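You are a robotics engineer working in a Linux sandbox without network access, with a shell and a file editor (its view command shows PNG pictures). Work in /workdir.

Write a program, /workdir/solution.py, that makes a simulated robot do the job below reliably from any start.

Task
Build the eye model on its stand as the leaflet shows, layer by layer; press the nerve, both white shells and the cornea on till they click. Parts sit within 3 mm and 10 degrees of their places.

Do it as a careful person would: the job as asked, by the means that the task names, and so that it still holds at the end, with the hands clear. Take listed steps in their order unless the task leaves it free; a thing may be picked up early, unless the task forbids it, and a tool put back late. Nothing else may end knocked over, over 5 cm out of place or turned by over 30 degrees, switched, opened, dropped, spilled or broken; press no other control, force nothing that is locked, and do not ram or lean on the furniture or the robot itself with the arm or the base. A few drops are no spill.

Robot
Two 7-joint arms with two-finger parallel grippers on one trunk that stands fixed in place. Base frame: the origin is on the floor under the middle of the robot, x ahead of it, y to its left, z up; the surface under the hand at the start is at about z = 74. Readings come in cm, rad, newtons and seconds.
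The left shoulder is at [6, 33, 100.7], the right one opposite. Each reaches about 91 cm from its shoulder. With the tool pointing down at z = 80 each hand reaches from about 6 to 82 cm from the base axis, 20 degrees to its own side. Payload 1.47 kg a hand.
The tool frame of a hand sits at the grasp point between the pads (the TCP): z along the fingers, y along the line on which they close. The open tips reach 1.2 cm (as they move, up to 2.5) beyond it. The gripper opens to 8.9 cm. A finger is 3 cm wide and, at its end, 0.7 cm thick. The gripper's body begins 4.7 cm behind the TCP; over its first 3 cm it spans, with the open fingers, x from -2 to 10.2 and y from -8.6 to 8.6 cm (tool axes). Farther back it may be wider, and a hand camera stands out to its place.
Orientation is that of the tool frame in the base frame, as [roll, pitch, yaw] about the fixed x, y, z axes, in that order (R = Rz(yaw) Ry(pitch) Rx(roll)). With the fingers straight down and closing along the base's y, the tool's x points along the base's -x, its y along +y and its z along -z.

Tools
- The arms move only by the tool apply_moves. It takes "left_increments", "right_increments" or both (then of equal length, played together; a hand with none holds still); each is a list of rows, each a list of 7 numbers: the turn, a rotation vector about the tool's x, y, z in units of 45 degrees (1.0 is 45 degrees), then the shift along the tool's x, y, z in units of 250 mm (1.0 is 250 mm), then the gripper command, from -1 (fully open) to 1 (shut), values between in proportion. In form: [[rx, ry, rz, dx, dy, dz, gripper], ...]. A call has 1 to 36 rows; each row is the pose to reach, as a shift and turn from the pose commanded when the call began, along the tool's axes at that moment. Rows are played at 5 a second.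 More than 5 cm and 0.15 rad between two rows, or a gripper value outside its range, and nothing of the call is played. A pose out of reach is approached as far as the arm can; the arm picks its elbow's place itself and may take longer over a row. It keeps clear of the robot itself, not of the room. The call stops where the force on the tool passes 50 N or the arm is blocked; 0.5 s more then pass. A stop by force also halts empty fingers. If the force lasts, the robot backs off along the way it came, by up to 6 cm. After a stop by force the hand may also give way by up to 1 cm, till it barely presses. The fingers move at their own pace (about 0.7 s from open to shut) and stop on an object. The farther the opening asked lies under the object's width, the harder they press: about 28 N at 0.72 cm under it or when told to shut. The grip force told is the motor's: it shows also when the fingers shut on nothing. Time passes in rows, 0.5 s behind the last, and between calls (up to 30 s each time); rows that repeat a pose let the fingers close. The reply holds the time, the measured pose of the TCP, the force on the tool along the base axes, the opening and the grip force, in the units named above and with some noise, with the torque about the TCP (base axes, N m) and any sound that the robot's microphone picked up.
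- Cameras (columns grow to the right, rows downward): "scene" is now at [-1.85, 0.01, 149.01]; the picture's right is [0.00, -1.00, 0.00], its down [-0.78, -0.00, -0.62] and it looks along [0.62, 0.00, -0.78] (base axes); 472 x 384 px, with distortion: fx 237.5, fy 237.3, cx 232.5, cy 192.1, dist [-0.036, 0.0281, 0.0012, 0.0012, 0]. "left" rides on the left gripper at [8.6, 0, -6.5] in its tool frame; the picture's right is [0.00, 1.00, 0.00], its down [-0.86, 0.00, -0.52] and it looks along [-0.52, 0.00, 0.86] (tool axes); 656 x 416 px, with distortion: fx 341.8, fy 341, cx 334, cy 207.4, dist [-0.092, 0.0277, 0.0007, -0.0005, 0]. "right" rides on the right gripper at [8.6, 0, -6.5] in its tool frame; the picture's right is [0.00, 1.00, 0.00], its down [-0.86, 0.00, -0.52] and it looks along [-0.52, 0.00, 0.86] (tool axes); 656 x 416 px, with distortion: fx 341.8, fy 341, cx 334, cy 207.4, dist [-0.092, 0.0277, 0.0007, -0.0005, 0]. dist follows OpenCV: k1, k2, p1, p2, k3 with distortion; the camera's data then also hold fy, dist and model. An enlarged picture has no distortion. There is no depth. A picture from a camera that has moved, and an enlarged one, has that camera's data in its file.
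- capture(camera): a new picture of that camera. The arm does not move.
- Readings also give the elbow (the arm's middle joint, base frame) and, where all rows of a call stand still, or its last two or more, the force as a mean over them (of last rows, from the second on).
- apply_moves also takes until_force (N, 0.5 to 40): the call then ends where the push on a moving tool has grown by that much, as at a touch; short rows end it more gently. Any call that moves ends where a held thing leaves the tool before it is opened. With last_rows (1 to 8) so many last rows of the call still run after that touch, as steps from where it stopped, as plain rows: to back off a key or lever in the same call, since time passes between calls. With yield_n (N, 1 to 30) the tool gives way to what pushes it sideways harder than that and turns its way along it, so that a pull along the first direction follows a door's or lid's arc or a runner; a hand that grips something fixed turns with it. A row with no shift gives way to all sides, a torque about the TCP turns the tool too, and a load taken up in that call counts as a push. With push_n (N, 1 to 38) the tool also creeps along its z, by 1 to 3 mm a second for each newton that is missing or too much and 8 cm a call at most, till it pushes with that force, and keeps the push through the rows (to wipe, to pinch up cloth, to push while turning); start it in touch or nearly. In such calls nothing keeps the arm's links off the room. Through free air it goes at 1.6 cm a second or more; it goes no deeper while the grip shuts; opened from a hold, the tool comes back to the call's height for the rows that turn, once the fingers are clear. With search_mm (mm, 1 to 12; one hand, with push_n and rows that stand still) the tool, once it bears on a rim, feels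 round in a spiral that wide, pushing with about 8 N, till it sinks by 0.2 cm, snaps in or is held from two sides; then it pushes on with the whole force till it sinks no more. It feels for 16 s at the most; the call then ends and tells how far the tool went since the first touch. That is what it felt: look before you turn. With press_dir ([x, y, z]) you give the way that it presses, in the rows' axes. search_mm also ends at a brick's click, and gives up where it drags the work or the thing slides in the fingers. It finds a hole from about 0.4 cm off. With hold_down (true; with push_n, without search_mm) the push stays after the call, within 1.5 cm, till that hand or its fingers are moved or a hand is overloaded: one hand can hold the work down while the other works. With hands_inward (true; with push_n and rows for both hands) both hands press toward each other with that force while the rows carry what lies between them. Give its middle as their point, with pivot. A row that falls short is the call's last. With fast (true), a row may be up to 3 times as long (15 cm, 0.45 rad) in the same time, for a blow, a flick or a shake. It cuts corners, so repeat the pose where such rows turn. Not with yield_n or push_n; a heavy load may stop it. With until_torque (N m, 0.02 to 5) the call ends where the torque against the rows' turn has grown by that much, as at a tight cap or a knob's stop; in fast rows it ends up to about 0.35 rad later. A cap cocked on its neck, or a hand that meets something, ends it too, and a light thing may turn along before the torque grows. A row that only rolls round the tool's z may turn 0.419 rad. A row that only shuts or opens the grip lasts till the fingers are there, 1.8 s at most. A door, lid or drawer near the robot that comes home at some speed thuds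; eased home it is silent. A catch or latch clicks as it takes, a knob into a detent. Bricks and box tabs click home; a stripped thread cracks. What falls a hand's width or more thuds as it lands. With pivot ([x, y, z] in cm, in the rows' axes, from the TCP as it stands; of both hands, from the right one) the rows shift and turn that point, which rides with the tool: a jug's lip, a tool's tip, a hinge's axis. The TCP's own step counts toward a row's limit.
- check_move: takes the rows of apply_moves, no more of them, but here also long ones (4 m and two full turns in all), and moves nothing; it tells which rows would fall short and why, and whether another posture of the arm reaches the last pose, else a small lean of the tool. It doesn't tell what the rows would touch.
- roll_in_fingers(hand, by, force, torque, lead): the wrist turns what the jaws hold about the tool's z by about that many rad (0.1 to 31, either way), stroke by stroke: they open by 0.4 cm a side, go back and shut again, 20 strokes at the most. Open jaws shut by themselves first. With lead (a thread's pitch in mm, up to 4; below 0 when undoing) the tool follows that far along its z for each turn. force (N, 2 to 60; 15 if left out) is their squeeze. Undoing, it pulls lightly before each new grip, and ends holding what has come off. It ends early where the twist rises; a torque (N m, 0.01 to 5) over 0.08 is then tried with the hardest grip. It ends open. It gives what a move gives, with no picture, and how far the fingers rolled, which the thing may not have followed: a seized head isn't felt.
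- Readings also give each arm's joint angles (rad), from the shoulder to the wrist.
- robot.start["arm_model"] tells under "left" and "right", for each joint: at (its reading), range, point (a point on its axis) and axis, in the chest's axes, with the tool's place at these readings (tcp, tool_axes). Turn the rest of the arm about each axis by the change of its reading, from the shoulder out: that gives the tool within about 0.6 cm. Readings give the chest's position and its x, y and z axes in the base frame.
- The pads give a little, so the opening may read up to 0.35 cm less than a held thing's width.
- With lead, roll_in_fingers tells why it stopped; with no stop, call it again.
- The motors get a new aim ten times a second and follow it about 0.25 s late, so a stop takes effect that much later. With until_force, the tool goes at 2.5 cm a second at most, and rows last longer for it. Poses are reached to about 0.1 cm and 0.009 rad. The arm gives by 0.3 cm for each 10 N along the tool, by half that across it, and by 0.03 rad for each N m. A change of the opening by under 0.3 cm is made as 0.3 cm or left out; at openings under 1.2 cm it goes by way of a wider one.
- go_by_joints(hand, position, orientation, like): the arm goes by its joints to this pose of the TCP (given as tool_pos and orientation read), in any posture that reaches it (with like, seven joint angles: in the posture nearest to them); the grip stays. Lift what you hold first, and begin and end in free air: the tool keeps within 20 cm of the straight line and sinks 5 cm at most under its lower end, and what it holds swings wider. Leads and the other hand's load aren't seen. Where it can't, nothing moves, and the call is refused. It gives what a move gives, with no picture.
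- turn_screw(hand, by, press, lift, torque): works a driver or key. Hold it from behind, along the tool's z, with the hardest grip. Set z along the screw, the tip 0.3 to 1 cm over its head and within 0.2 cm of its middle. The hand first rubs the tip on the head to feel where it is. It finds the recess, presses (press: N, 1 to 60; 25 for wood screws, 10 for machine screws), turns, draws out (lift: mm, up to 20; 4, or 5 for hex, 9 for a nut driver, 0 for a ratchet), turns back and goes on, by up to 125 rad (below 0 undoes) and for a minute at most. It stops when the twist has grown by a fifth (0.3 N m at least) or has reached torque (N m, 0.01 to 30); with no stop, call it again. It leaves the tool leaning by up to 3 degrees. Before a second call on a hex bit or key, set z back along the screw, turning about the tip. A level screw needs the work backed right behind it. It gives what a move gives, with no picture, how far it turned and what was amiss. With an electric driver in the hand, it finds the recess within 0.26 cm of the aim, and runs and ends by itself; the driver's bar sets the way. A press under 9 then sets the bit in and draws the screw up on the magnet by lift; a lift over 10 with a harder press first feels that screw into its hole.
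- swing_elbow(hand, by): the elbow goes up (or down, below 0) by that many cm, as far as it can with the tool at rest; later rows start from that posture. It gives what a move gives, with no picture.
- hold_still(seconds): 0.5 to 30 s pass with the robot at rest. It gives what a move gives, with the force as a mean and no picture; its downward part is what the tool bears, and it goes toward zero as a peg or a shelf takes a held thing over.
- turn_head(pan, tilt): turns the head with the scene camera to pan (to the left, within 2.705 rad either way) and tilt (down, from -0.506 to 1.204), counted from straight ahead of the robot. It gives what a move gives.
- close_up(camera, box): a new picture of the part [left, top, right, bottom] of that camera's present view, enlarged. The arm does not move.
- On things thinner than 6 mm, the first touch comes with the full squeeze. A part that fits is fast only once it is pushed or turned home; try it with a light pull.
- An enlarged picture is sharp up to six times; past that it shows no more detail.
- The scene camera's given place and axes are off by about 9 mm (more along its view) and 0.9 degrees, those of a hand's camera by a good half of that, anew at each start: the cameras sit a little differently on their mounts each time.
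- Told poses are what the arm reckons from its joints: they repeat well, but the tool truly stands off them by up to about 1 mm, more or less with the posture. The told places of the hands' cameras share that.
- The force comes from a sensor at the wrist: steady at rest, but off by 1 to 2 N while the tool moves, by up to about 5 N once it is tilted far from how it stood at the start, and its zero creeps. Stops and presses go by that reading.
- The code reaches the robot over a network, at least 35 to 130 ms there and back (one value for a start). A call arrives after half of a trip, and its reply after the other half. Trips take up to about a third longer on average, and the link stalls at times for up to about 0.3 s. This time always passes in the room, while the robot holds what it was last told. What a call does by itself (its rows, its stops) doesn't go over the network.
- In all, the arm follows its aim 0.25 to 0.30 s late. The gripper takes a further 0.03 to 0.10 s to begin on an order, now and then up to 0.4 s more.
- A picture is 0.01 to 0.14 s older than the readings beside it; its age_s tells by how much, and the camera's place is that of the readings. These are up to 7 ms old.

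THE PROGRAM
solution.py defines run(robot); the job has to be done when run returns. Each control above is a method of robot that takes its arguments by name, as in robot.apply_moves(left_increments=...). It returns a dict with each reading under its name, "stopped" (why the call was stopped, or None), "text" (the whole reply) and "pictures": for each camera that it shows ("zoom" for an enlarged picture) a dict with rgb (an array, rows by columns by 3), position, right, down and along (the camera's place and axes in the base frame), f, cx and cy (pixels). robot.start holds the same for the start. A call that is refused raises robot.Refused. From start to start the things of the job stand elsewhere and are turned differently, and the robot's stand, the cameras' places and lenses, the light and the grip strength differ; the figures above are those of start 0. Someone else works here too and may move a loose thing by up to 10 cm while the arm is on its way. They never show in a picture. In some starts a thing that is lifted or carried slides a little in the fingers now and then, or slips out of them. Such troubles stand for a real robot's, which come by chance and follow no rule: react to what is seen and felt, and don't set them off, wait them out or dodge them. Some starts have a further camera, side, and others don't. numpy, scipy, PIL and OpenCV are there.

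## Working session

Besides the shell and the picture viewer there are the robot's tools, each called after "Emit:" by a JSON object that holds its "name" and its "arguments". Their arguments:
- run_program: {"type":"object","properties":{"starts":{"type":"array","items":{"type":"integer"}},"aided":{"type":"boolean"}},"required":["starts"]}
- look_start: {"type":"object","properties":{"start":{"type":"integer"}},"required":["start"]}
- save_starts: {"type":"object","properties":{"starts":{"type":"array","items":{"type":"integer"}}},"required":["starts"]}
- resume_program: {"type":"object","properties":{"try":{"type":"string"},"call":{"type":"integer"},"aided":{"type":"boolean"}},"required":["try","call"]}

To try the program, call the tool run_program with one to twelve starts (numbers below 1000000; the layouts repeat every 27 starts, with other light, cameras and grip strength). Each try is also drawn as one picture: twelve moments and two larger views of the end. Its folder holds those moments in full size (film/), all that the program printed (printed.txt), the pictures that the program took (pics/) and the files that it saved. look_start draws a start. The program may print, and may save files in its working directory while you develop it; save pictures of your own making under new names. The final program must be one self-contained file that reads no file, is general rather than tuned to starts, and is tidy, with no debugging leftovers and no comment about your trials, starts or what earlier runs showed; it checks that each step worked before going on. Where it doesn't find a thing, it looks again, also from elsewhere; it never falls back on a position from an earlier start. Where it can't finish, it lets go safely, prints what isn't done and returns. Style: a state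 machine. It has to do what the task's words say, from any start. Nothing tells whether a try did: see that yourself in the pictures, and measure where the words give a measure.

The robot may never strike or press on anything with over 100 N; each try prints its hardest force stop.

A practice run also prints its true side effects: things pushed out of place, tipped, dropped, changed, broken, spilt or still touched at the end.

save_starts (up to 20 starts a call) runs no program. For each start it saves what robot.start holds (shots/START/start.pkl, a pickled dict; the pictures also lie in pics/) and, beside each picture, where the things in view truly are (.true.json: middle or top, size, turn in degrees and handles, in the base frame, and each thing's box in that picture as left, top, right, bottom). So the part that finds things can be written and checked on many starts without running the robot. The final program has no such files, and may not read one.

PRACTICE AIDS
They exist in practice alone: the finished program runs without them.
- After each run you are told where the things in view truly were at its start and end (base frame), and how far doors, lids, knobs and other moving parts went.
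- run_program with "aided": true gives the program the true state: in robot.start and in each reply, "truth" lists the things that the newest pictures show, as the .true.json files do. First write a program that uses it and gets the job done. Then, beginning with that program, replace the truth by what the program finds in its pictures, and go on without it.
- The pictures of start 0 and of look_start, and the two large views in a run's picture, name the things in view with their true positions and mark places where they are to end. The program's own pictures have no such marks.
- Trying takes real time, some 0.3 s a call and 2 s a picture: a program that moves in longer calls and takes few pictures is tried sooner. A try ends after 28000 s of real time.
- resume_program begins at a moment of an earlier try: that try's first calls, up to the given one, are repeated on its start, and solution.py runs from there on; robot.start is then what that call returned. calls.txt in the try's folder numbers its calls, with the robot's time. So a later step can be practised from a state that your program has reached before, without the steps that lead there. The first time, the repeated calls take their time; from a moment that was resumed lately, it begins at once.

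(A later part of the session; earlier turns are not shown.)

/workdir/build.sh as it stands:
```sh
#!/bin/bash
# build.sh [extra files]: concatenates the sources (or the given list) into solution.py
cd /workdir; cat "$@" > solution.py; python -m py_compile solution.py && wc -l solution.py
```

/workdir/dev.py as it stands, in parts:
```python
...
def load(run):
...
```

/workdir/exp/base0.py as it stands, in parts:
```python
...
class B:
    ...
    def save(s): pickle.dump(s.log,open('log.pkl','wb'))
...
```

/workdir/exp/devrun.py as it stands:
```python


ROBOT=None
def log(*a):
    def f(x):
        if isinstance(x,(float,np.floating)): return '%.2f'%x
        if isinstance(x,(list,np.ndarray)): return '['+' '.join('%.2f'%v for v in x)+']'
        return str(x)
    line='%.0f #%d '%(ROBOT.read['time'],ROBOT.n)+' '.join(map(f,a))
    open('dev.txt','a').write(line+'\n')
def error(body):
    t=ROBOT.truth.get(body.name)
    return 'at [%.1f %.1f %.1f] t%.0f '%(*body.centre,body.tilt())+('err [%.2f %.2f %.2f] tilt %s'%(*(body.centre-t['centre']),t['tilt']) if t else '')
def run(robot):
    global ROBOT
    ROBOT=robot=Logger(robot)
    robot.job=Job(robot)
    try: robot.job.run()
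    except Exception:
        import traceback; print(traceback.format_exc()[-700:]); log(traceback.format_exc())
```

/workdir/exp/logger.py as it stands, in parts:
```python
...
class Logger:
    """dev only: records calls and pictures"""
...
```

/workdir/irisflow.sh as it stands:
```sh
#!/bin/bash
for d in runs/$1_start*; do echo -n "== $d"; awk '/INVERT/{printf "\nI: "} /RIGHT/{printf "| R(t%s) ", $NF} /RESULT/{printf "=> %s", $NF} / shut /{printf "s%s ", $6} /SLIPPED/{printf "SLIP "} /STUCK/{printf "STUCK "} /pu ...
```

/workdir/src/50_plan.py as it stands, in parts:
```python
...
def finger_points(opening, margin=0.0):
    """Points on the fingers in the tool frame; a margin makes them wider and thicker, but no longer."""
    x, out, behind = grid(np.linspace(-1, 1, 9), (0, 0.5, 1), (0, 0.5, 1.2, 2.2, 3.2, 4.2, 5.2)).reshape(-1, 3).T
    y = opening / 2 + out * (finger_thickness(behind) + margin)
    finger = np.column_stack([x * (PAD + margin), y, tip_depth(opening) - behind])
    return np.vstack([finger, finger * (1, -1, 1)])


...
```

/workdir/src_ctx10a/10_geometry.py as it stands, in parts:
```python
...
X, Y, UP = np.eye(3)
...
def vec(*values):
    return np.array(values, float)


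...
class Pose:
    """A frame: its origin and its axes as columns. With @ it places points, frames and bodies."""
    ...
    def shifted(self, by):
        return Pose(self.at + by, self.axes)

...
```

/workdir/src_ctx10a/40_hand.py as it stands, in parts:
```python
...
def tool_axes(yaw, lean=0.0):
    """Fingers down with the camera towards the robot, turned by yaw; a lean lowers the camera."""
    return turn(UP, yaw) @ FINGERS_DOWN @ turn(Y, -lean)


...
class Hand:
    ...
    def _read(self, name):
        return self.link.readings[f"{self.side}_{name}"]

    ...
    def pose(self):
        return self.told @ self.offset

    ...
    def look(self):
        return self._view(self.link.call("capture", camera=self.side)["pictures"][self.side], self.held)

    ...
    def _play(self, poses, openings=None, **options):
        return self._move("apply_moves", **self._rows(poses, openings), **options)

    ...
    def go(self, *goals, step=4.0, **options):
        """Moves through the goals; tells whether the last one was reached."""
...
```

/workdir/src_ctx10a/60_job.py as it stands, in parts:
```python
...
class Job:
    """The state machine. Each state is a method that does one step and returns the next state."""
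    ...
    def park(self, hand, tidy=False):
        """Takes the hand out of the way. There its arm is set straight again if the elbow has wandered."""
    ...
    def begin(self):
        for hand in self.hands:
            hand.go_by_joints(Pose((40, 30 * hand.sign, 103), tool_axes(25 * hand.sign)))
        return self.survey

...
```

Emit:
{"name": "run_program", "arguments": {"starts": [1013,1017,1018,1020], "aided": true}}

```text
start 1013: the program ran to its end; ended at 241 s after 158 calls; force stops 0; side effects: none; picture: runs/030_start1013/film.png
truly, at the start (base frame, cm): model stand middle [58.1, 1.0, 75.2], turned 112.0 degrees; choroid cup middle [59.1, 15.1, 75.8], turned 87.0 degrees; retina cup middle [75.9, -9.8, 76.2], turned -72.0 degrees; vitreous body middle [66.7, -14.6, 76.3], turned -102.0 degrees; model lens middle [60.5, -12.2, 76.0], turned -90.0 degrees; ciliary ring middle [59.8, 23.2, 75.3], turned 161.0 degrees; iris disc middle [68.3, 17.0, 75.8], turned -83.0 degrees; optic nerve middle [68.5, 28.2, 75.6], turned -71.0 degrees; back sclera shell middle [76.5, 29.7, 76.5], turned -20.0 degrees; front sclera shell middle [76.6, -25.2, 75.8], turned 169.0 degrees; cornea middle [58.3, -20.7, 75.5], turned 110.0 degrees; right model board middle [66.7, -16.7, 74.8], turned -90.0 degrees; left model board middle [68.8, 21.6, 74.9], turned -83.0 degrees; orange t-shirt middle [65.2, 48.7, 76.8], its own corners (two of the hem, then the upper outer ends) [[58.9, 50.5, 74.2], [61.7, 41.8, 74.2], [64.8, 39.1, 74.1], [60.8, 57.0, 74.1]], the middle of its top edge [75.1, 46.6, 74.2], 20% lying open
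truly, at the end (base frame, cm): model stand middle [58.1, 1.0, 75.2], turned 112.0 degrees; choroid cup middle [59.1, 15.1, 75.8], turned 87.0 degrees; retina cup middle [75.9, -9.8, 76.2], turned -72.0 degrees; vitreous body middle [66.7, -14.6, 76.3], turned -102.0 degrees; model lens middle [60.5, -12.2, 76.0], turned -90.0 degrees; ciliary ring middle [59.8, 23.2, 75.3], turned 161.0 degrees; iris disc middle [39.8, 3.8, 74.2], turned -90.0 degrees; front sclera shell middle [76.6, -25.2, 75.8], turned 169.0 degrees; right model board middle [66.7, -16.7, 74.8], turned -90.0 degrees; left model board middle [68.8, 21.6, 74.9], turned -83.0 degrees

start 1017: the program ran to its end; ended at 362 s after 225 calls; force stops 0; side effects: none; picture: runs/030_start1017/film.png
truly, at the start (base frame, cm): model stand middle [51.0, -7.1, 75.2], turned 2.0 degrees; choroid cup middle [60.7, 5.6, 76.2], turned -97.0 degrees; retina cup middle [65.0, -20.8, 76.3], turned 46.0 degrees; vitreous body middle [62.2, -28.9, 76.2], turned 90.0 degrees; model lens middle [50.6, -21.4, 76.0], turned -90.0 degrees; ciliary ring middle [53.6, 12.0, 75.3], turned 111.0 degrees; iris disc middle [54.8, 6.3, 75.8], turned -97.0 degrees; optic nerve middle [49.8, 1.5, 75.1], turned -138.0 degrees; back sclera shell middle [64.4, 17.1, 76.5], turned 84.0 degrees; front sclera shell middle [52.5, -34.5, 76.1], turned 107.0 degrees; cornea middle [49.7, -27.5, 75.5], turned -57.0 degrees; right model board middle [56.9, -25.8, 74.8], turned -90.0 degrees; left model board middle [56.4, 10.7, 74.9], turned -97.0 degrees; orange t-shirt middle [55.2, 38.7, 76.8], its own corners (two of the hem, then the upper outer ends) [[48.9, 40.5, 74.2], [51.8, 31.8, 74.2], [54.8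, 29.1, 74.1], [50.8, 46.9, 74.1]], the middle of its top edge [65.2, 36.6, 74.2], 20% lying open; eye model leaflet middle [82.2, -14.1, 87.3], turned -91.0 degrees
truly, at the end (base frame, cm): model stand middle [51.0, -7.1, 75.2], turned 2.0 degrees; choroid cup middle [60.7, 5.6, 76.2], turned -97.0 degrees; retina cup middle [65.0, -20.8, 76.3], turned 46.0 degrees; vitreous body middle [62.2, -28.9, 76.2], turned 90.0 degrees; model lens middle [50.6, -21.4, 76.0], turned -90.0 degrees; ciliary ring middle [53.6, 12.0, 75.3], turned 111.0 degrees; iris disc middle [45.6, 24.8, 74.2], turned -142.0 degrees; optic nerve middle [49.7, 1.4, 75.1], turned -147.0 degrees; back sclera shell middle [64.4, 17.1, 76.5], turned 84.0 degrees; front sclera shell middle [52.5, -34.5, 76.1], turned 107.0 degrees; cornea middle [49.7, -27.5, 75.5], turned -57.0 degrees; left model board middle [56.4, 10.7, 74.9], turned -97.0 degrees; orange t-shirt middle [55.2, 38.7, 76.8], its own corners (two of the hem, then the upper outer ends) [[48.9, 40.5, 74.2], [51.8, 31.8, 74.2], [54.8, 29.1, 74.1], [50.8, 46.9, 74.1]], the middle of its top edge [65.2, 36.6, 74.2], 20% lying open; right model board middle [56.9, -25.8, 74.8], turned -90.0 degrees

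start 1018: the program ran to its end; ended at 169 s after 116 calls; force stops 0; side effects: none; picture: runs/030_start1018/film.png
truly, at the start (base frame, cm): model stand middle [60.0, 12.2, 75.2], turned -111.0 degrees; choroid cup middle [76.1, 23.5, 76.2], turned -6.0 degrees; retina cup middle [75.8, -9.1, 76.2], turned -94.0 degrees; vitreous body middle [68.3, -4.8, 76.2], turned -93.0 degrees; model lens middle [62.6, -4.5, 76.0], turned -93.0 degrees; ciliary ring middle [59.7, 34.6, 75.3], turned 62.0 degrees; iris disc middle [66.2, 26.9, 75.8], turned -91.0 degrees; optic nerve middle [59.7, 29.5, 75.6], turned -127.0 degrees; back sclera shell middle [69.0, 37.9, 76.5], turned 90.0 degrees; front sclera shell middle [66.6, -14.6, 76.2], turned 178.0 degrees; cornea middle [59.1, -12.0, 75.5], turned -148.0 degrees; right model board middle [68.5, -9.4, 74.8], turned -93.0 degrees; left model board middle [67.3, 31.4, 74.9], turned -91.0 degrees
truly, at the end (base frame, cm): model stand middle [60.0, 12.2, 75.2], turned -111.0 degrees; choroid cup middle [76.1, 23.5, 76.2], turned -6.0 degrees; retina cup middle [75.8, -9.1, 76.2], turned -94.0 degrees; vitreous body middle [68.3, -4.8, 76.2], turned -93.0 degrees; ciliary ring middle [59.7, 34.6, 75.3], turned 62.0 degrees; iris disc middle [52.1, 23.4, 74.2], turned -134.0 degrees; optic nerve middle [60.0, 29.1, 75.6], turned -48.0 degrees; back sclera shell middle [69.0, 37.9, 76.5], turned 90.0 degrees; front sclera shell middle [66.6, -14.6, 76.2], turned 178.0 degrees; left model board middle [67.3, 31.4, 74.9], turned -91.0 degrees; right model board middle [68.5, -9.4, 74.8], turned -93.0 degrees; orange t-shirt middle [65.2, 58.7, 76.8], its own corners (two of the hem, then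 the upper outer ends) [[58.9, 60.5, 74.2], [61.7, 51.8, 74.2], [64.8, 49.1, 74.1], [60.8, 67.0, 74.1]], the middle of its top edge [75.1, 56.6, 74.2], 20% lying open; eye model leaflet middle [93.7, 7.9, 87.3], turned -92.0 degrees

start 1020: the program ran to its end; ended at 226 s after 151 calls; force stops 0; side effects: none; picture: runs/030_start1020/film.png
truly, at the start (base frame, cm): model stand middle [49.9, 2.4, 75.2], turned 96.0 degrees; choroid cup middle [46.2, 21.5, 75.8], turned -118.0 degrees; retina cup middle [65.4, -13.7, 76.2], turned 19.0 degrees; vitreous body middle [59.0, -14.1, 76.2], turned 175.0 degrees; model lens middle [50.5, -12.2, 76.0], turned -90.0 degrees; ciliary ring middle [46.9, 13.8, 75.1], turned 168.0 degrees; iris disc middle [55.4, 16.7, 75.8], turned -94.0 degrees; optic nerve middle [48.7, 27.3, 75.6], turned 5.0 degrees; back sclera shell middle [61.3, 27.5, 76.5], turned 44.0 degrees; front sclera shell middle [66.6, -25.6, 75.8], turned 10.0 degrees; cornea middle [52.9, -7.5, 75.2], turned 119.0 degrees; left model board middle [56.7, 21.1, 74.9], turned -94.0 degrees; orange t-shirt middle [55.2, 48.7, 76.8], its own corners (two of the hem, then the upper outer ends) [[48.9, 50.5, 74.2], [51.7, 41.8, 74.2], [54.8, 39.1, 74.1], [50.8, 56.9, 74.1]], the middle of its top edge [65.1, 46.6, 74.2], 20% lying open; right model board middle [56.7, -16.7, 74.8], turned -90.0 degrees; eye model leaflet middle [81.7, 13.9, 87.3], turned -98.0 degrees
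truly, at the end (base frame, cm): model stand middle [49.9, 2.4, 75.2], turned 96.0 degrees; choroid cup middle [46.1, 21.7, 75.8], turned -135.0 degrees; retina cup middle [65.4, -13.7, 76.2], turned 19.0 degrees; vitreous body middle [59.0, -14.1, 76.2], turned 175.0 degrees; model lens middle [50.5, -12.2, 76.0], turned -90.0 degrees; ciliary ring middle [46.9, 13.8, 75.1], turned 168.0 degrees; iris disc middle [60.6, 4.5, 74.2], turned 31.0 degrees; optic nerve middle [48.7, 27.3, 75.6], turned 5.0 degrees; back sclera shell middle [61.3, 27.5, 76.5], turned 44.0 degrees; front sclera shell middle [66.6, -25.6, 75.8], turned 10.0 degrees; cornea middle [52.9, -7.5, 75.2], turned 119.0 degrees; left model board middle [56.8, 21.1, 74.9], turned -94.0 degrees; eye model leaflet middle [81.7, 13.9, 87.3], turned -98.0 degrees; right model board middle [56.7, -16.7, 74.8], turned -90.0 degrees; orange t-shirt middle [55.2, 48.7, 76.8], its own corners (two of the hem, then the upper outer ends) [[48.9, 50.5, 74.2], [51.7, 41.8, 74.2], [54.8, 39.1, 74.1], [50.8, 56.9, 74.1]], the middle of its top edge [65.1, 46.6, 74.2], 20% lying open
```

```bash
cd /workdir; ./irisflow.sh 030; for s in 1013 1017 1018 1020; do echo == $s; grep -E "INVERT|RIGHT|RESULT|grasp|shut|put down|STUCK|SLIP|held" runs/030_start$s/dev.txt | cut -c1-170; done
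```

```text
== runs/030_start1013
I: i(1.00,t0) s0.01 i(1.00,t0) s0.04 put(z-0.21 d0.57) | R(t92) i(-0.01,t90) s-0.02 put(z0.74 d0.28) | R(t0) i(1.00,t0) => 0
I: i(1.00,t0) s-0.01 put(z-0.28 d0.44) | R(t89) i(0.00,t90) s-0.03 put(z0.97 d0.18) | R(t0) i(1.00,t0) => 0

== runs/030_start1017
I: i(1.00,t0) s-0.00 put(z-0.26 d0.47) | R(t105) i(-1.00,t105) s-0.11 put(z0.27 d0.45) | R(t0) i(1.00,t0) => 0
I: i(1.00,t0) s-0.02 SLIP sv | R(t103) i(-1.00,t103) s-0.07 i(-1.00,t180) s0.15 i(-1.00,t180) s-0.21 SLIP | R(t180) | R(t180) i(-1.00,t180) s-0.28 put(z0.28 d0.52) => 0

== runs/030_start1018
I: i(1.00,t0) s0.05 put(z-0.19 d0.83) | R(t103) i(-1.00,t103) s-0.20 put(z0.24 d0.49) | R(t0) i(1.00,t0) => 0
I: i(1.00,t0) s-0.15 put(z-0.24 d0.43) | R(t0) i(1.00,t0) => 0

== runs/030_start1020
I: i(1.00,t0) s0.02 i(0.87,t30) STUCK sv | R(t30) i(0.87,t30) => 30
I: i(0.87,t30) s0.03 put(z-0.27 d0.42) | R(t180) i(-1.00,t180) s0.75 i(-1.00,t180) s0.61 i(-1.00,t180) s0.62 => up

== 1013
40 #35 INVERT iris
82 #47 grasp 48.88 [-1.49 -0.00 2.35] [0.94 -0.00 -0.34] [-0.24 -0.89 -0.38] 68.33 4.20 [-0.27 1.24 0.34 0.90 0.75 1.56 -2.14]
87 #51 shut [-0.04 -0.02 0.01] 1.76 0.00 [-0.10 0.10 0.30]
101 #62 grasp 48.73 [-1.49 0.00 2.35] [0.94 -0.00 -0.34] [-0.24 -0.89 -0.38] 68.78 4.20 [-0.26 1.24 0.32 0.90 0.77 1.57 -2.13]
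108 #66 shut [0.07 -0.07 0.04] 2.80 27.30 [-0.60 -0.80 4.20]
109 #68 held [-1.53 0.03 2.38] [0.92 -0.01 -0.38] along 0.04 0.82 0.82 2.80
117 #72 put down 23.32 [51.00 11.34 75.82] [-0.68 -0.70 -0.21] drop 0.57 [0.00 0.09 0.07] [0.41 0.41 -0.82] [0.73 0.43 -0.04 2.16 -0.95 0.74 -0.88]
119 #74 RIGHT iris 0 true tilt 92
130 #83 grasp 21.08 [1.16 -0.00 2.31] [0.82 0.00 -0.57] [0.42 0.41 -0.81] 87.01 4.20 [0.69 0.33 -0.04 2.16 -0.93 0.79 -1.00]
135 #87 shut [-0.04 0.04 -0.02] 2.85 27.20 [0.00 0.00 0.20]
136 #89 held [1.26 0.01 2.24] [0.84 -0.01 -0.54] along -0.15 0.84 0.69 2.85
142 #93 put down 9.80 [51.03 11.01 75.22] [-0.57 -0.35 0.74] drop 0.28 [0.04 -0.00 0.28] [-0.22 -0.13 -0.97] [0.09 0.56 0.29 1.89 0.06 0.89 -2.31]
145 #95 RIGHT iris 1 true tilt 0
149 #101 RESULT iris 1 true tilt 0
149 #101 INVERT iris
169 #114 grasp 50.22 [-1.49 -0.00 2.35] [0.94 0.00 -0.34] [0.66 -0.67 -0.34] 290.69 4.20 [1.56 1.36 -0.82 1.03 -0.32 1.40 2.00]
178 #118 shut [-0.01 0.04 -0.01] 2.75 27.40 [-0.20 0.10 -0.10]
179 #120 held [-1.35 0.02 2.34] [0.95 0.03 -0.33] along -0.09 0.92 0.92 2.75
189 #125 put down 16.91 [40.74 3.02 75.69] [-0.82 0.51 -0.28] drop 0.44 [-0.01 0.03 -0.02] [0.50 -0.29 -0.82] [1.28 0.47 -0.24 2.12 -0.80 0.74 -0.90]
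192 #127 RIGHT iris 0 true tilt 89
208 #137 grasp 16.86 [-1.28 0.00 2.33] [-0.34 -0.00 -0.94] [0.80 -0.49 -0.34] 286.37 4.20 [1.91 0.81 -0.72 1.99 -0.78 1.06 2.42]
213 #141 shut [0.02 -0.00 -0.03] 2.85 27.50 [0.10 0.10 -0.10]
214 #143 held [-1.26 0.00 2.36] [-0.34 -0.00 -0.94] along 0.04 0.92 0.92 2.85
226 #148 put down 3.60 [39.73 3.77 74.59] [0.26 -0.01 0.97] drop 0.18 [-0.03 0.00 0.17] [0.09 0.00 -1.00] [0.70 0.37 0.16 2.23 -0.26 0.50 -2.08]
228 #150 RIGHT iris 1 true tilt 0
240 #158 RESULT iris 1 true tilt 0
== 1017
40 #35 INVERT iris
70 #48 grasp 53.17 [-1.49 -0.00 2.35] [0.94 0.00 -0.34] [0.47 0.81 -0.34] 293.03 4.20 [1.48 1.07 -0.77 1.55 -0.48 1.25 2.19]
76 #52 shut [-0.00 0.04 -0.00] 2.81 27.00 [0.10 -0.30 0.10]
76 #54 held [-1.47 0.03 2.32] [0.94 -0.00 -0.34] along -0.03 0.84 0.84 2.81
87 #59 put down 19.26 [39.51 -3.73 75.93] [-0.84 -0.48 -0.26] drop 0.47 [0.01 0.02 -0.06] [0.50 0.29 -0.82] [1.22 0.46 -0.14 2.11 -0.82 0.79 -0.88]
90 #61 RIGHT iris 0 true tilt 105
110 #71 grasp 70.54 [-1.49 0.00 2.35] [-0.94 -0.00 0.34] [0.81 0.48 -0.34] 287.59 4.20 [1.83 0.78 -0.56 1.94 -0.84 1.17 2.45]
116 #75 shut [-0.01 -0.04 -0.11] 2.73 26.50 [0.20 0.10 0.20]
118 #77 held [-1.33 0.02 2.31] [-0.95 0.02 0.32] along -0.04 0.82 0.82 2.73
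127 #82 put down 30.45 [39.00 -4.49 75.90] [0.83 0.49 0.27] drop 0.45 [-0.00 0.02 -0.02] [0.50 0.29 -0.82] [1.22 0.47 -0.12 2.09 -0.81 0.81 -0.87]
130 #84 RIGHT iris 1 true tilt 0
142 #93 RESULT iris 1 true tilt 0
142 #93 INVERT iris
156 #103 grasp 51.74 [-1.49 0.00 2.35] [0.94 -0.00 -0.34] [0.67 -0.66 -0.33] 298.07 4.20 [1.22 0.63 0.03 2.03 -1.03 1.49 2.72]
163 #107 shut [0.02 0.01 -0.02] 2.75 27.70 [0.00 0.10 0.10]
164 #109 held [-1.41 0.02 2.29] [0.95 0.01 -0.33] along 0.03 0.78 0.78 2.75
171 #113 SLIPPED [39.62 3.09 80.96] 1.68
186 #130 RIGHT iris 0 true tilt 103
220 #140 grasp 69.91 [-1.49 -0.00 2.35] [-0.94 0.00 0.34] [0.66 0.67 -0.33] 294.35 4.20 [1.35 0.69 -0.17 1.94 -0.96 1.41 2.60]
227 #144 shut [0.03 -0.07 -0.07] 1.71 0.10 [-0.30 0.20 0.00]
253 #157 grasp 94.35 [-1.50 0.00 2.35] [-0.94 -0.00 0.34] [0.82 0.48 -0.33] 277.01 3.50 [1.21 0.53 -0.09 2.23 -1.34 1.26 2.72]
260 #161 shut [-0.01 -0.01 0.15] 1.68 1.00 [-0.40 0.30 3.10]
286 #174 grasp 89.84 [-1.48 0.00 2.36] [-0.91 -0.00 0.42] [0.65 0.65 -0.40] 289.25 4.20 [1.31 0.58 -0.24 2.09 -1.03 1.25 2.62]
293 #178 shut [-0.00 0.01 -0.21] 2.73 27.00 [-0.60 0.50 2.80]
294 #180 held [-1.28 -0.00 2.29] [-0.91 -0.01 0.41] along -0.14 0.76 0.76 2.73
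298 #183 SLIPPED [41.46 13.48 79.32] 1.71
299 #184 RIGHT iris 1 true tilt 180
320 #203 RIGHT iris 2 true tilt 180
344 #212 grasp 64.35 [-1.49 0.00 2.35] [-0.94 0.00 0.34] [0.00 -0.93 -0.36] 64.36 4.20 [-0.04 0.36 -0.34 2.51 1.16 1.42 -2.92]
351 #216 shut [0.03 0.00 -0.28] 2.73 27.70 [0.60 0.10 0.10]
352 #218 held [-1.32 0.03 2.18] [-0.95 -0.01 0.32] along -0.28 0.91 0.61 2.73
359 #223 put down 36.30 [45.98 26.05 75.97] [0.25 0.93 0.28] drop 0.52 [-0.03 0.05 -0.05] [0.15 0.55 -0.82] [0.51 0.30 -0.04 2.36 -0.84 0.83 -0.67]
362 #225 RESULT iris 2 true tilt 0
== 1018
40 #35 INVERT iris
71 #47 grasp 132.58 [-1.49 0.00 2.35] [0.94 -0.00 -0.34] [0.66 -0.65 -0.37] 119.05 4.20 [-0.48 0.56 0.35 2.11 1.89 0.81 -2.74]
76 #51 shut [-0.02 0.01 0.05] 2.72 27.00 [-0.30 0.00 -0.10]
78 #53 held [-1.74 0.02 2.14] [0.91 -0.01 -0.41] along 0.00 0.77 0.22 2.72
85 #57 put down 34.37 [51.97 21.56 76.36] [-0.48 -0.85 -0.19] drop 0.83 [-0.04 0.06 -0.00] [0.29 0.50 -0.82] [1.71 0.94 -1.16 2.28 0.46 0.55 -1.79]
88 #59 RIGHT iris 0 true tilt 103
112 #71 grasp 75.14 [-1.49 0.00 2.35] [-0.94 -0.00 0.34] [-0.24 -0.90 -0.35] 63.30 4.20 [-0.31 0.71 0.13 1.86 0.94 1.45 -2.59]
119 #75 shut [0.01 0.01 -0.20] 2.72 27.40 [0.30 -0.20 0.00]
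120 #77 held [-1.38 -0.01 2.30] [-0.93 -0.01 0.36] along -0.12 0.83 0.83 2.72
127 #81 put down 31.96 [52.02 21.49 76.01] [0.49 0.83 0.24] drop 0.49 [0.01 -0.01 -0.01] [0.29 0.50 -0.82] [0.87 0.41 -0.38 2.24 -0.80 0.68 -0.90]
130 #83 RIGHT iris 1 true tilt 0
135 #89 RESULT iris 1 true tilt 0
135 #89 INVERT iris
145 #98 grasp 58.42 [-1.54 -0.00 2.37] [0.94 0.00 -0.34] [-0.25 -0.90 -0.35] 62.83 4.20 [-0.12 0.73 -0.11 1.83 1.03 1.57 -2.65]
152 #102 shut [0.08 0.06 -0.15] 2.79 26.60 [0.70 -0.20 0.50]
153 #104 held [-1.33 0.02 2.34] [0.93 -0.02 -0.37] along -0.06 0.74 0.74 2.79
159 #108 put down 16.73 [52.01 21.58 75.95] [-0.47 -0.85 -0.24] drop 0.43 [0.02 0.07 -0.01] [0.29 0.50 -0.82] [1.16 0.48 -0.68 2.26 -0.59 0.60 -1.04]
162 #110 RIGHT iris 0 true tilt 0
168 #116 RESULT iris 0 true tilt 0
== 1020
40 #35 INVERT iris
64 #45 grasp 60.97 [-1.49 -0.00 2.35] [0.94 -0.00 -0.34] [0.81 -0.47 -0.34] 276.12 4.20 [1.60 1.44 -1.03 1.04 -0.19 1.11 1.84]
70 #49 shut [0.03 0.04 0.02] 1.84 0.10 [0.30 0.10 0.90]
84 #58 STUCK Stuck()
106 #79 RIGHT iris 0 true tilt 30
129 #85 RESULT iris 0 true tilt 30
129 #85 INVERT iris
138 #94 grasp 40.19 [-1.49 -0.00 2.35] [0.94 0.00 -0.34] [-0.57 -0.32 -0.76] 36.72 4.20 [0.03 0.80 0.15 1.37 0.30 1.55 -2.57]
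144 #98 shut [0.01 0.02 0.03] 2.73 27.60 [0.00 -0.20 0.10]
145 #100 held [-1.47 -0.01 2.37] [0.94 0.02 -0.33] along -0.06 0.84 0.84 2.73
151 #104 put down 21.79 [61.23 6.00 75.76] [-0.50 -0.82 -0.27] drop 0.42 [-0.03 0.01 -0.09] [0.29 0.50 -0.82] [0.92 0.85 -0.32 1.50 -0.45 0.98 -1.12]
153 #106 RIGHT iris 0 true tilt 180
169 #115 grasp 77.60 [-1.49 0.00 2.35] [-0.94 0.00 0.34] [-0.24 -0.90 -0.35] 78.53 4.20 [-0.15 0.96 0.35 1.49 0.96 1.24 -2.34]
174 #119 shut [0.00 0.03 0.75] 1.73 0.00 [-0.10 0.10 0.00]
192 #130 grasp 72.69 [-1.49 0.00 2.35] [-0.94 0.00 0.34] [-0.24 -0.90 -0.37] 79.08 4.20 [-0.13 0.96 0.32 1.47 0.97 1.26 -2.32]
198 #134 shut [0.03 -0.01 0.61] 1.73 0.10 [0.10 0.00 -0.10]
215 #145 grasp 74.83 [-1.49 0.00 2.35] [-0.94 0.00 0.34] [-0.24 -0.90 -0.37] 78.73 4.20 [-0.11 0.95 0.30 1.49 0.99 1.26 -2.34]
222 #149 shut [0.04 -0.00 0.62] 1.76 0.10 [-0.40 -0.20 2.60]
226 #151 RESULT gave up
```

```bash
cd /workdir && sed -n '/#106/,$p' runs/030_start1020/dev.txt | cut -c1-200; python - <<'E'
import pickle
f=open('/workdir/runs/030_start1020/log.pkl','rb')
import numpy as np
np.set_printoptions(precision=2,suppress=True,linewidth=200)
while True:
    try: r=pickle.load(f)
    except EOFError: break
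    if r.get('n') in (115,116,117,118,119,120,132,133,134,147,148,149):
        q=r['reply']; s=r['state']['side']
        print(r['n'],r['call'],{k:v for k,v in r['kw'].items() if 'incr' not in k},q.get('stopped'),q.get(s+'_tool_pos'),q.get(s+'_ft_force'),q.get(s+'_torque'),q.get(s+'_opening'),q.get(s+'_elbow'))
E
```

```text
153 #106 RIGHT iris 0 true tilt 180
153 #106 > inspect left
160 #112 inspect iris [0.02 0.01 -1.00] 0.77 0.54 at [60.5 4.5 74.3] t179 err [-0.08 0.00 0.15] tilt 180
160 #112 > pick left
169 #115 grasp 77.60 [-1.49 0.00 2.35] [-0.94 0.00 0.34] [-0.24 -0.90 -0.35] 78.53 4.20 [-0.15 0.96 0.35 1.49 0.96 1.24 -2.34]
169 #116 still [0.02 0.08 -0.07] 0.81
174 #119 shut [0.00 0.03 0.75] 1.73 0.00 [-0.10 0.10 0.00]
178 #121 > inspect left
184 #127 inspect iris [0.01 0.03 -1.00] 0.83 0.58 at [60.5 4.5 74.4] t178 err [-0.09 -0.02 0.17] tilt 180
184 #127 > pick left
192 #130 grasp 72.69 [-1.49 0.00 2.35] [-0.94 0.00 0.34] [-0.24 -0.90 -0.37] 79.08 4.20 [-0.13 0.96 0.32 1.47 0.97 1.26 -2.32]
192 #131 still [0.04 0.07 -0.05] 0.82
198 #134 shut [0.03 -0.01 0.61] 1.73 0.10 [0.10 0.00 -0.10]
201 #136 > inspect left
208 #142 inspect iris [0.02 0.02 -1.00] 0.82 0.58 at [60.5 4.5 74.3] t178 err [-0.14 -0.03 0.12] tilt 180
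208 #142 > pick left
215 #145 grasp 74.83 [-1.49 0.00 2.35] [-0.94 0.00 0.34] [-0.24 -0.90 -0.37] 78.73 4.20 [-0.11 0.95 0.30 1.49 0.99 1.26 -2.34]
215 #146 still [0.10 0.08 -0.02] 0.83
222 #149 shut [0.04 -0.00 0.62] 1.76 0.10 [-0.40 -0.20 2.60]
226 #151 > inspect left
226 #151 RESULT gave up
115 apply_moves {} None [60.95, 6.13, 80.13] [0.3, 1.3, -2.4] [-0.4, 0.09, 0.0] 5.21 [32.81, 35.3, 113.51]
116 close_up {'camera': 'left', 'box': [283.75161408137586, 301.6456567669002, 386.4963015490037, 404.390344234528]} None None None None None None
117 apply_moves {} None [60.99, 6.14, 78.01] [0.4, 1.3, -2.2] [-0.36, 0.08, -0.01] 4.21 [33.48, 35.28, 111.99]
118 apply_moves {'until_force': 4} stopped in row 8 (left hand): the force on the tool changed by as much as was asked; the commanded pose now lies on the row's line, as far along as the tool got [61.06, 6.2, 77.25] [-0.1, 1.2, -1.0] [-0.25, 0.07, 0.04] 4.21 [33.6, 35.19, 111.49]
119 apply_moves {} None [61.04, 6.21, 77.27] [0.3, 1.4, -2.2] [-0.38, 0.07, 0.0] 1.73 [33.58, 35.3, 111.52]
120 apply_moves {} None [61.05, 6.19, 77.28] [0.7, 1.2, -1.1] [-0.28, 0.05, -0.03] 4.16 [33.69, 35.3, 111.42]
132 apply_moves {} None [61.01, 6.09, 77.96] [0.3, 1.3, -2.2] [-0.36, 0.07, 0.0] 4.16 [33.31, 34.81, 112.3]
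133 apply_moves {'until_force': 4} stopped in row 9 (left hand): the force on the tool changed by as much as was asked; the commanded pose now lies on the row's line, as far along as the tool got [61.06, 6.09, 77.11] [0.0, 1.2, -1.6] [-0.31, 0.07, 0.04] 4.16 [33.51, 34.79, 111.89]
134 apply_moves {} None [61.06, 6.11, 77.13] [0.4, 1.3, -2.3] [-0.39, 0.08, -0.01] 1.73 [33.59, 34.69, 111.71]
147 apply_moves {} None [60.93, 6.08, 77.93] [0.4, 1.3, -2.3] [-0.38, 0.08, -0.02] 4.21 [33.31, 34.5, 112.39]
148 apply_moves {'until_force': 4} stopped in row 9 (left hand): the force on the tool changed by as much as was asked; the commanded pose now lies on the row's line, as far along as the tool got [61.02, 6.12, 77.06] [-0.2, 1.1, -1.0] [-0.26, 0.04, 0.05] 4.21 [33.52, 34.5, 112.0]
149 apply_moves {} None [61.03, 6.13, 77.09] [0.0, 1.1, 0.3] [-0.14, 0.02, 0.03] 1.76 [33.52, 34.5, 112.0]
```

View /workdir/runs/030_start1020/film.png

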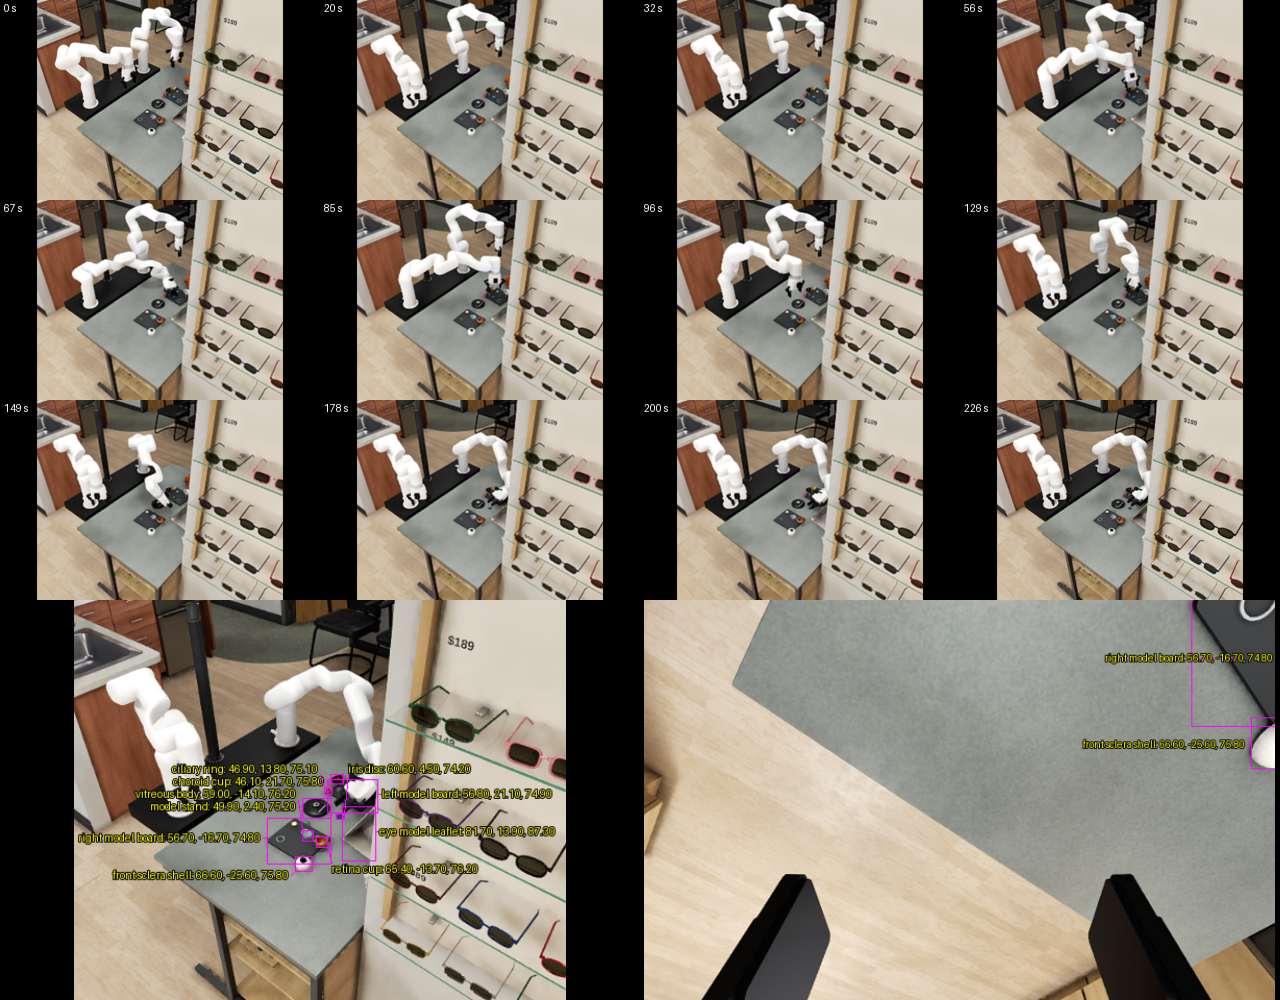

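```bash
cd /workdir && cat > exp/backtouch.py <<'E'
# dev only: touches the bare table with the back of the hand at several leans
def run(robot):
    global ROBOT
    ROBOT=robot=Logger(robot); job=robot.job=Job(robot)
    try:
        job.begin(); L,Rh=job.hands; job.park(Rh); h=L
        for lean in (-55,-60,-65,-70,-75,-80,-85):
            axes=tool_axes(-105,lean); at=vec(42,-8,74)
            h.asked=2.8
            ok=h.go(Pose(at+UP*12,axes)); h.go(Pose(at+UP*6.5,axes),step=1.5,until_force=8)
            f0,t0=h.force,vec(*h._read('torque'))
            h.go(Pose(at+UP*1.5,axes),step=0.2,until_force=5)
            h._play([h.pose.shifted(-UP*0.12)]*3)
            f,t=h.force-f0,vec(*h._read('torque'))-t0
            log('lean',lean,ok,h.pose.axes[:,2],'h',h.pose.at-at,'f',f,'t',t,'contact',vec(-t[1],t[0])/f[2]*100,'finger',-(finger_points(2.8)@axes[2]).min())
            h.go(Pose(at+UP*8,axes),step=1.5)
        h.go(Pose((45,5,95),tool_axes(-90,-60)))
        h.go(Pose((50,0,95),tool_axes(-90,-60)))
        for box in ([140,60,330,250],[60,60,250,250]): robot.close_up(camera='scene',box=box)
    except Exception:
        import traceback; print(traceback.format_exc()[-700:]); log(traceback.format_exc())
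E
./build.sh src/*.py exp/logger.py exp/devrun.py exp/backtouch.py; sed -n 1,60p src/20_shapes.py | grep -nE "PAD|WIDEST|def tip_depth|BOARD" ; grep -nE "^(PAD|WIDEST|BOARD|CAMERA)" src/*.py; grep -n -A4 "def tip_depth" src/*.py
```

```text
2021 solution.py
src/30_view.py:3:CAMERA = Pose((8.6, 0, -6.5), np.column_stack([Y, unit(vec(-0.8564, 0, -0.5163)), unit(vec(-0.5163, 0, 0.8564))]))
src/30_view.py:4:WIDEST = 8.88
src/30_view.py:5:PAD = 1.5  # half of a finger's width
src/34_survey.py:23:BOARD = vec(9.5, 8.5, 0.8)  # half length, half width, thickness
src/30_view.py:9:def tip_depth(opening):
src/30_view.py-10-    """How far the fingertips reach beyond the TCP; they swing on an arc."""
src/30_view.py-11-    return np.sqrt(30.25 - (opening / 2 - 0.9) ** 2) - 3.0
src/30_view.py-12-
src/30_view.py-13-
```

Emit:
{"name": "run_program", "arguments": {"starts": [1018], "aided": true}}

```text
start 1018: the program ran to its end; ended at 77 s after 44 calls; force stops 0; side effects: none; picture: runs/031_start1018/film.png
truly, at the start (base frame, cm): model stand middle [60.0, 12.2, 75.2], turned -111.0 degrees; choroid cup middle [76.1, 23.5, 76.2], turned -6.0 degrees; retina cup middle [75.8, -9.1, 76.2], turned -94.0 degrees; vitreous body middle [68.3, -4.8, 76.2], turned -93.0 degrees; model lens middle [62.6, -4.5, 76.0], turned -93.0 degrees; ciliary ring middle [59.7, 34.6, 75.3], turned 62.0 degrees; iris disc middle [66.2, 26.9, 75.8], turned -91.0 degrees; optic nerve middle [59.7, 29.5, 75.6], turned -127.0 degrees; back sclera shell middle [69.0, 37.9, 76.5], turned 90.0 degrees; front sclera shell middle [66.6, -14.6, 76.2], turned 178.0 degrees; cornea middle [59.1, -12.0, 75.5], turned -148.0 degrees; right model board middle [68.5, -9.4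, 74.8], turned -93.0 degrees; left model board middle [67.3, 31.4, 74.9], turned -91.0 degrees
truly, at the end (base frame, cm): model stand middle [60.0, 12.2, 75.2], turned -111.0 degrees; choroid cup middle [76.1, 23.5, 76.2], turned -6.0 degrees; retina cup middle [75.8, -9.1, 76.2], turned -94.0 degrees; vitreous body middle [68.3, -4.8, 76.2], turned -93.0 degrees; model lens middle [62.6, -4.5, 76.0], turned -93.0 degrees; ciliary ring middle [59.7, 34.6, 75.3], turned 62.0 degrees; iris disc middle [66.2, 26.9, 75.8], turned -91.0 degrees; optic nerve middle [59.7, 29.5, 75.6], turned -127.0 degrees; back sclera shell middle [69.0, 37.9, 76.5], turned 90.0 degrees; front sclera shell middle [66.6, -14.6, 76.2], turned 178.0 degrees; cornea middle [59.1, -12.0, 75.5], turned -148.0 degrees; right model board middle [68.5, -9.4, 74.8], turned -93.0 degrees; left model board middle [67.3, 31.4, 74.9], turned -91.0 degrees
```

```bash
cd /workdir && cat runs/031_start1018/dev.txt; ls runs/031_start1018/pics runs/031_start1018/film | head -40
```

```text
24 #9 lean -55 True [0.21 0.79 -0.57] h [0.01 0.00 2.67] f [-0.50 0.80 2.80] t [0.02 -0.01 0.01] contact [0.36 0.71] finger 2.65
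35 #14 lean -60 True [0.22 0.84 -0.50] h [0.02 -0.02 2.56] f [-0.40 0.20 2.80] t [0.03 0.02 -0.01] contact [-0.71 1.07] finger 2.54
47 #19 lean -65 True [0.24 0.87 -0.42] h [-0.05 0.02 2.42] f [0.40 -0.70 2.80] t [0.04 0.05 0.07] contact [-1.79 1.43] finger 2.41
57 #24 lean -70 True [0.26 0.90 -0.34] h [-0.18 0.34 5.78] f [-0.20 0.00 0.40] t [-0.06 0.00 -0.03] contact [-0.00 -15.00] finger 2.26
63 #29 lean -75 False [0.25 0.91 -0.32] h [-0.33 0.67 6.75] f [0.10 0.10 0.40] t [-0.05 0.02 0.01] contact [-5.00 -12.50] finger 2.09
68 #34 lean -80 False [0.25 0.92 -0.30] h [-0.58 1.02 6.45] f [-0.10 0.10 -0.20] t [0.02 -0.01 -0.03] contact [-5.00 -10.00] finger 1.91
72 #39 lean -85 False [0.26 0.93 -0.28] h [-0.66 1.23 6.39] f [0.10 0.20 0.20] t [-0.04 0.01 0.00] contact [-5.00 -20.00] finger 1.71
runs/031_start1018/film:
00_0s.png
01_6s.png
02_17s.png
03_22s.png
04_29s.png
05_34s.png
06_46s.png
07_53s.png
08_58s.png
09_64s.png
10_75s.png
11_77s.png

runs/031_start1018/pics:
000_left.json
000_left.png
000_right.json
000_right.png
000_scene.json
000_scene.png
056_zoom.json
056_zoom.png
057_zoom.json
057_zoom.png
```

```bash
cd /workdir && sed -i 's/tool_axes(-105,lean); at=vec(42,-8,74)/tool_axes(85,lean); at=vec(44,-2,74)/; s/(-55,-60,-65,-70,-75,-80,-85)/(-65,-68,-71,-74,-77,-80,-84,-88)/; s/at+UP\*6.5,axes/at+UP*7.5,axes/' exp/backtouch.py && python - <<'E'
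s=open('/workdir/exp/backtouch.py').read()
a=s.index("        h.go(Pose((45,5,95)"); b=s.index("    except Exception")
s=s[:a]+'''        h.go(Pose((48,0,88),tool_axes(90,0)))
        for k,(p,ax) in enumerate([((48,-18,92),tool_axes(-90,-25)),]):
            Rh.go(Pose((48,-30,100),tool_axes(-50)))
        h.go(Pose((50,5,92),tool_axes(0,0)))
        Rh.go(Pose((50,-22,95),tool_axes(-90,-40)))
        Rh.look()
        robot.close_up(camera='scene',box=[150,60,330,240])
'''+s[b:]
open('/workdir/exp/backtouch.py','w').write(s)
E
./build.sh src/*.py exp/logger.py exp/devrun.py exp/backtouch.py
```

```text
2025 solution.py
```

Emit:
{"name": "run_program", "arguments": {"starts": [1018], "aided": true}}

```text
start 1018: the program ran to its end; ended at 112 s after 54 calls; force stops 0; side effects: none; picture: runs/032_start1018/film.png
truly, at the start (base frame, cm): model stand middle [60.0, 12.2, 75.2], turned -111.0 degrees; choroid cup middle [76.1, 23.5, 76.2], turned -6.0 degrees; retina cup middle [75.8, -9.1, 76.2], turned -94.0 degrees; vitreous body middle [68.3, -4.8, 76.2], turned -93.0 degrees; model lens middle [62.6, -4.5, 76.0], turned -93.0 degrees; ciliary ring middle [59.7, 34.6, 75.3], turned 62.0 degrees; iris disc middle [66.2, 26.9, 75.8], turned -91.0 degrees; optic nerve middle [59.7, 29.5, 75.6], turned -127.0 degrees; back sclera shell middle [69.0, 37.9, 76.5], turned 90.0 degrees; front sclera shell middle [66.6, -14.6, 76.2], turned 178.0 degrees; cornea middle [59.1, -12.0, 75.5], turned -148.0 degrees; right model board middle [68.5, -9.4, 74.8], turned -93.0 degrees; left model board middle [67.3, 31.4, 74.9], turned -91.0 degrees
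truly, at the end (base frame, cm): model stand middle [60.0, 12.2, 75.2], turned -111.0 degrees; choroid cup middle [76.1, 23.5, 76.2], turned -6.0 degrees; retina cup middle [75.8, -9.1, 76.2], turned -94.0 degrees; vitreous body middle [68.3, -4.8, 76.2], turned -93.0 degrees; model lens middle [62.6, -4.5, 76.0], turned -93.0 degrees; ciliary ring middle [59.7, 34.6, 75.3], turned 62.0 degrees; iris disc middle [66.2, 26.9, 75.8], turned -91.0 degrees; optic nerve middle [59.7, 29.5, 75.6], turned -127.0 degrees; back sclera shell middle [69.0, 37.9, 76.5], turned 90.0 degrees; front sclera shell middle [66.6, -14.6, 76.2], turned 178.0 degrees; cornea middle [59.1, -12.0, 75.5], turned -148.0 degrees; right model board middle [68.5, -9.4, 74.8], turned -93.0 degrees; left model board middle [67.3, 31.4, 74.9], turned -91.0 degrees; eye model leaflet middle [93.7, 7.9, 87.3], turned -92.0 degrees
```

```bash
cd /workdir && cat runs/032_start1018/dev.txt; ls runs/032_start1018/pics
```

```text
20 #9 lean -65 True [-0.08 -0.90 -0.42] h [-0.03 0.01 2.40] f [-0.70 0.80 2.70] t [-0.03 0.01 0.02] contact [-0.37 -1.11] finger 2.41
33 #15 lean -68 True [-0.08 -0.92 -0.37] h [0.00 0.00 2.35] f [-0.40 0.70 2.40] t [-0.08 -0.02 -0.01] contact [0.83 -3.33] finger 2.32
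46 #21 lean -71 True [-0.09 -0.94 -0.33] h [0.03 0.05 2.48] f [-0.60 0.30 3.70] t [0.36 0.03 0.08] contact [-0.81 9.73] finger 2.22
58 #27 lean -74 True [-0.08 -0.96 -0.28] h [0.00 0.06 2.99] f [-0.30 1.20 2.30] t [0.25 -0.04 0.05] contact [1.74 10.87] finger 2.12
69 #32 lean -77 True [-0.08 -0.97 -0.23] h [0.01 0.03 3.48] f [-0.60 0.30 2.30] t [0.19 0.01 0.05] contact [-0.43 8.26] finger 2.02
80 #37 lean -80 True [-0.09 -0.98 -0.18] h [-0.03 -0.06 3.94] f [-0.40 -0.30 1.90] t [0.14 0.00 0.07] contact [-0.00 7.37] finger 1.91
90 #42 lean -84 True [-0.08 -0.99 -0.11] h [0.06 -0.06 4.58] f [-0.80 0.40 3.70] t [0.33 -0.08 0.09] contact [2.16 8.92] finger 1.75
99 #47 lean -88 True [-0.08 -1.00 -0.04] h [0.03 -0.01 5.14] f [-0.50 -0.70 2.60] t [0.19 -0.06 0.03] contact [2.31 7.31] finger 1.59
000_left.json
000_left.png
000_right.json
000_right.png
000_scene.json
000_scene.png
071_right.json
071_right.png
072_zoom.json
072_zoom.png
```

```bash
cd /workdir && python - <<'E'
from PIL import Image
a=Image.open('runs/032_start1018/pics/071_right.png'); b=Image.open('runs/032_start1018/pics/072_zoom.png'); c=Image.open('runs/032_start1018/film/'+sorted(__import__('os').listdir('runs/032_start1018/film'))[8])
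print(a.size,b.size,c.size)
W=Image.new('RGB',(a.width+b.width,max(a.height,b.height)+c.height)); W.paste(a,(0,0)); W.paste(b,(a.width,0)); W.paste(c,(0,max(a.height,b.height))); W.save('/tmp/back.png')
E
```

```text
(656, 416) (472, 383) (640, 400)
```

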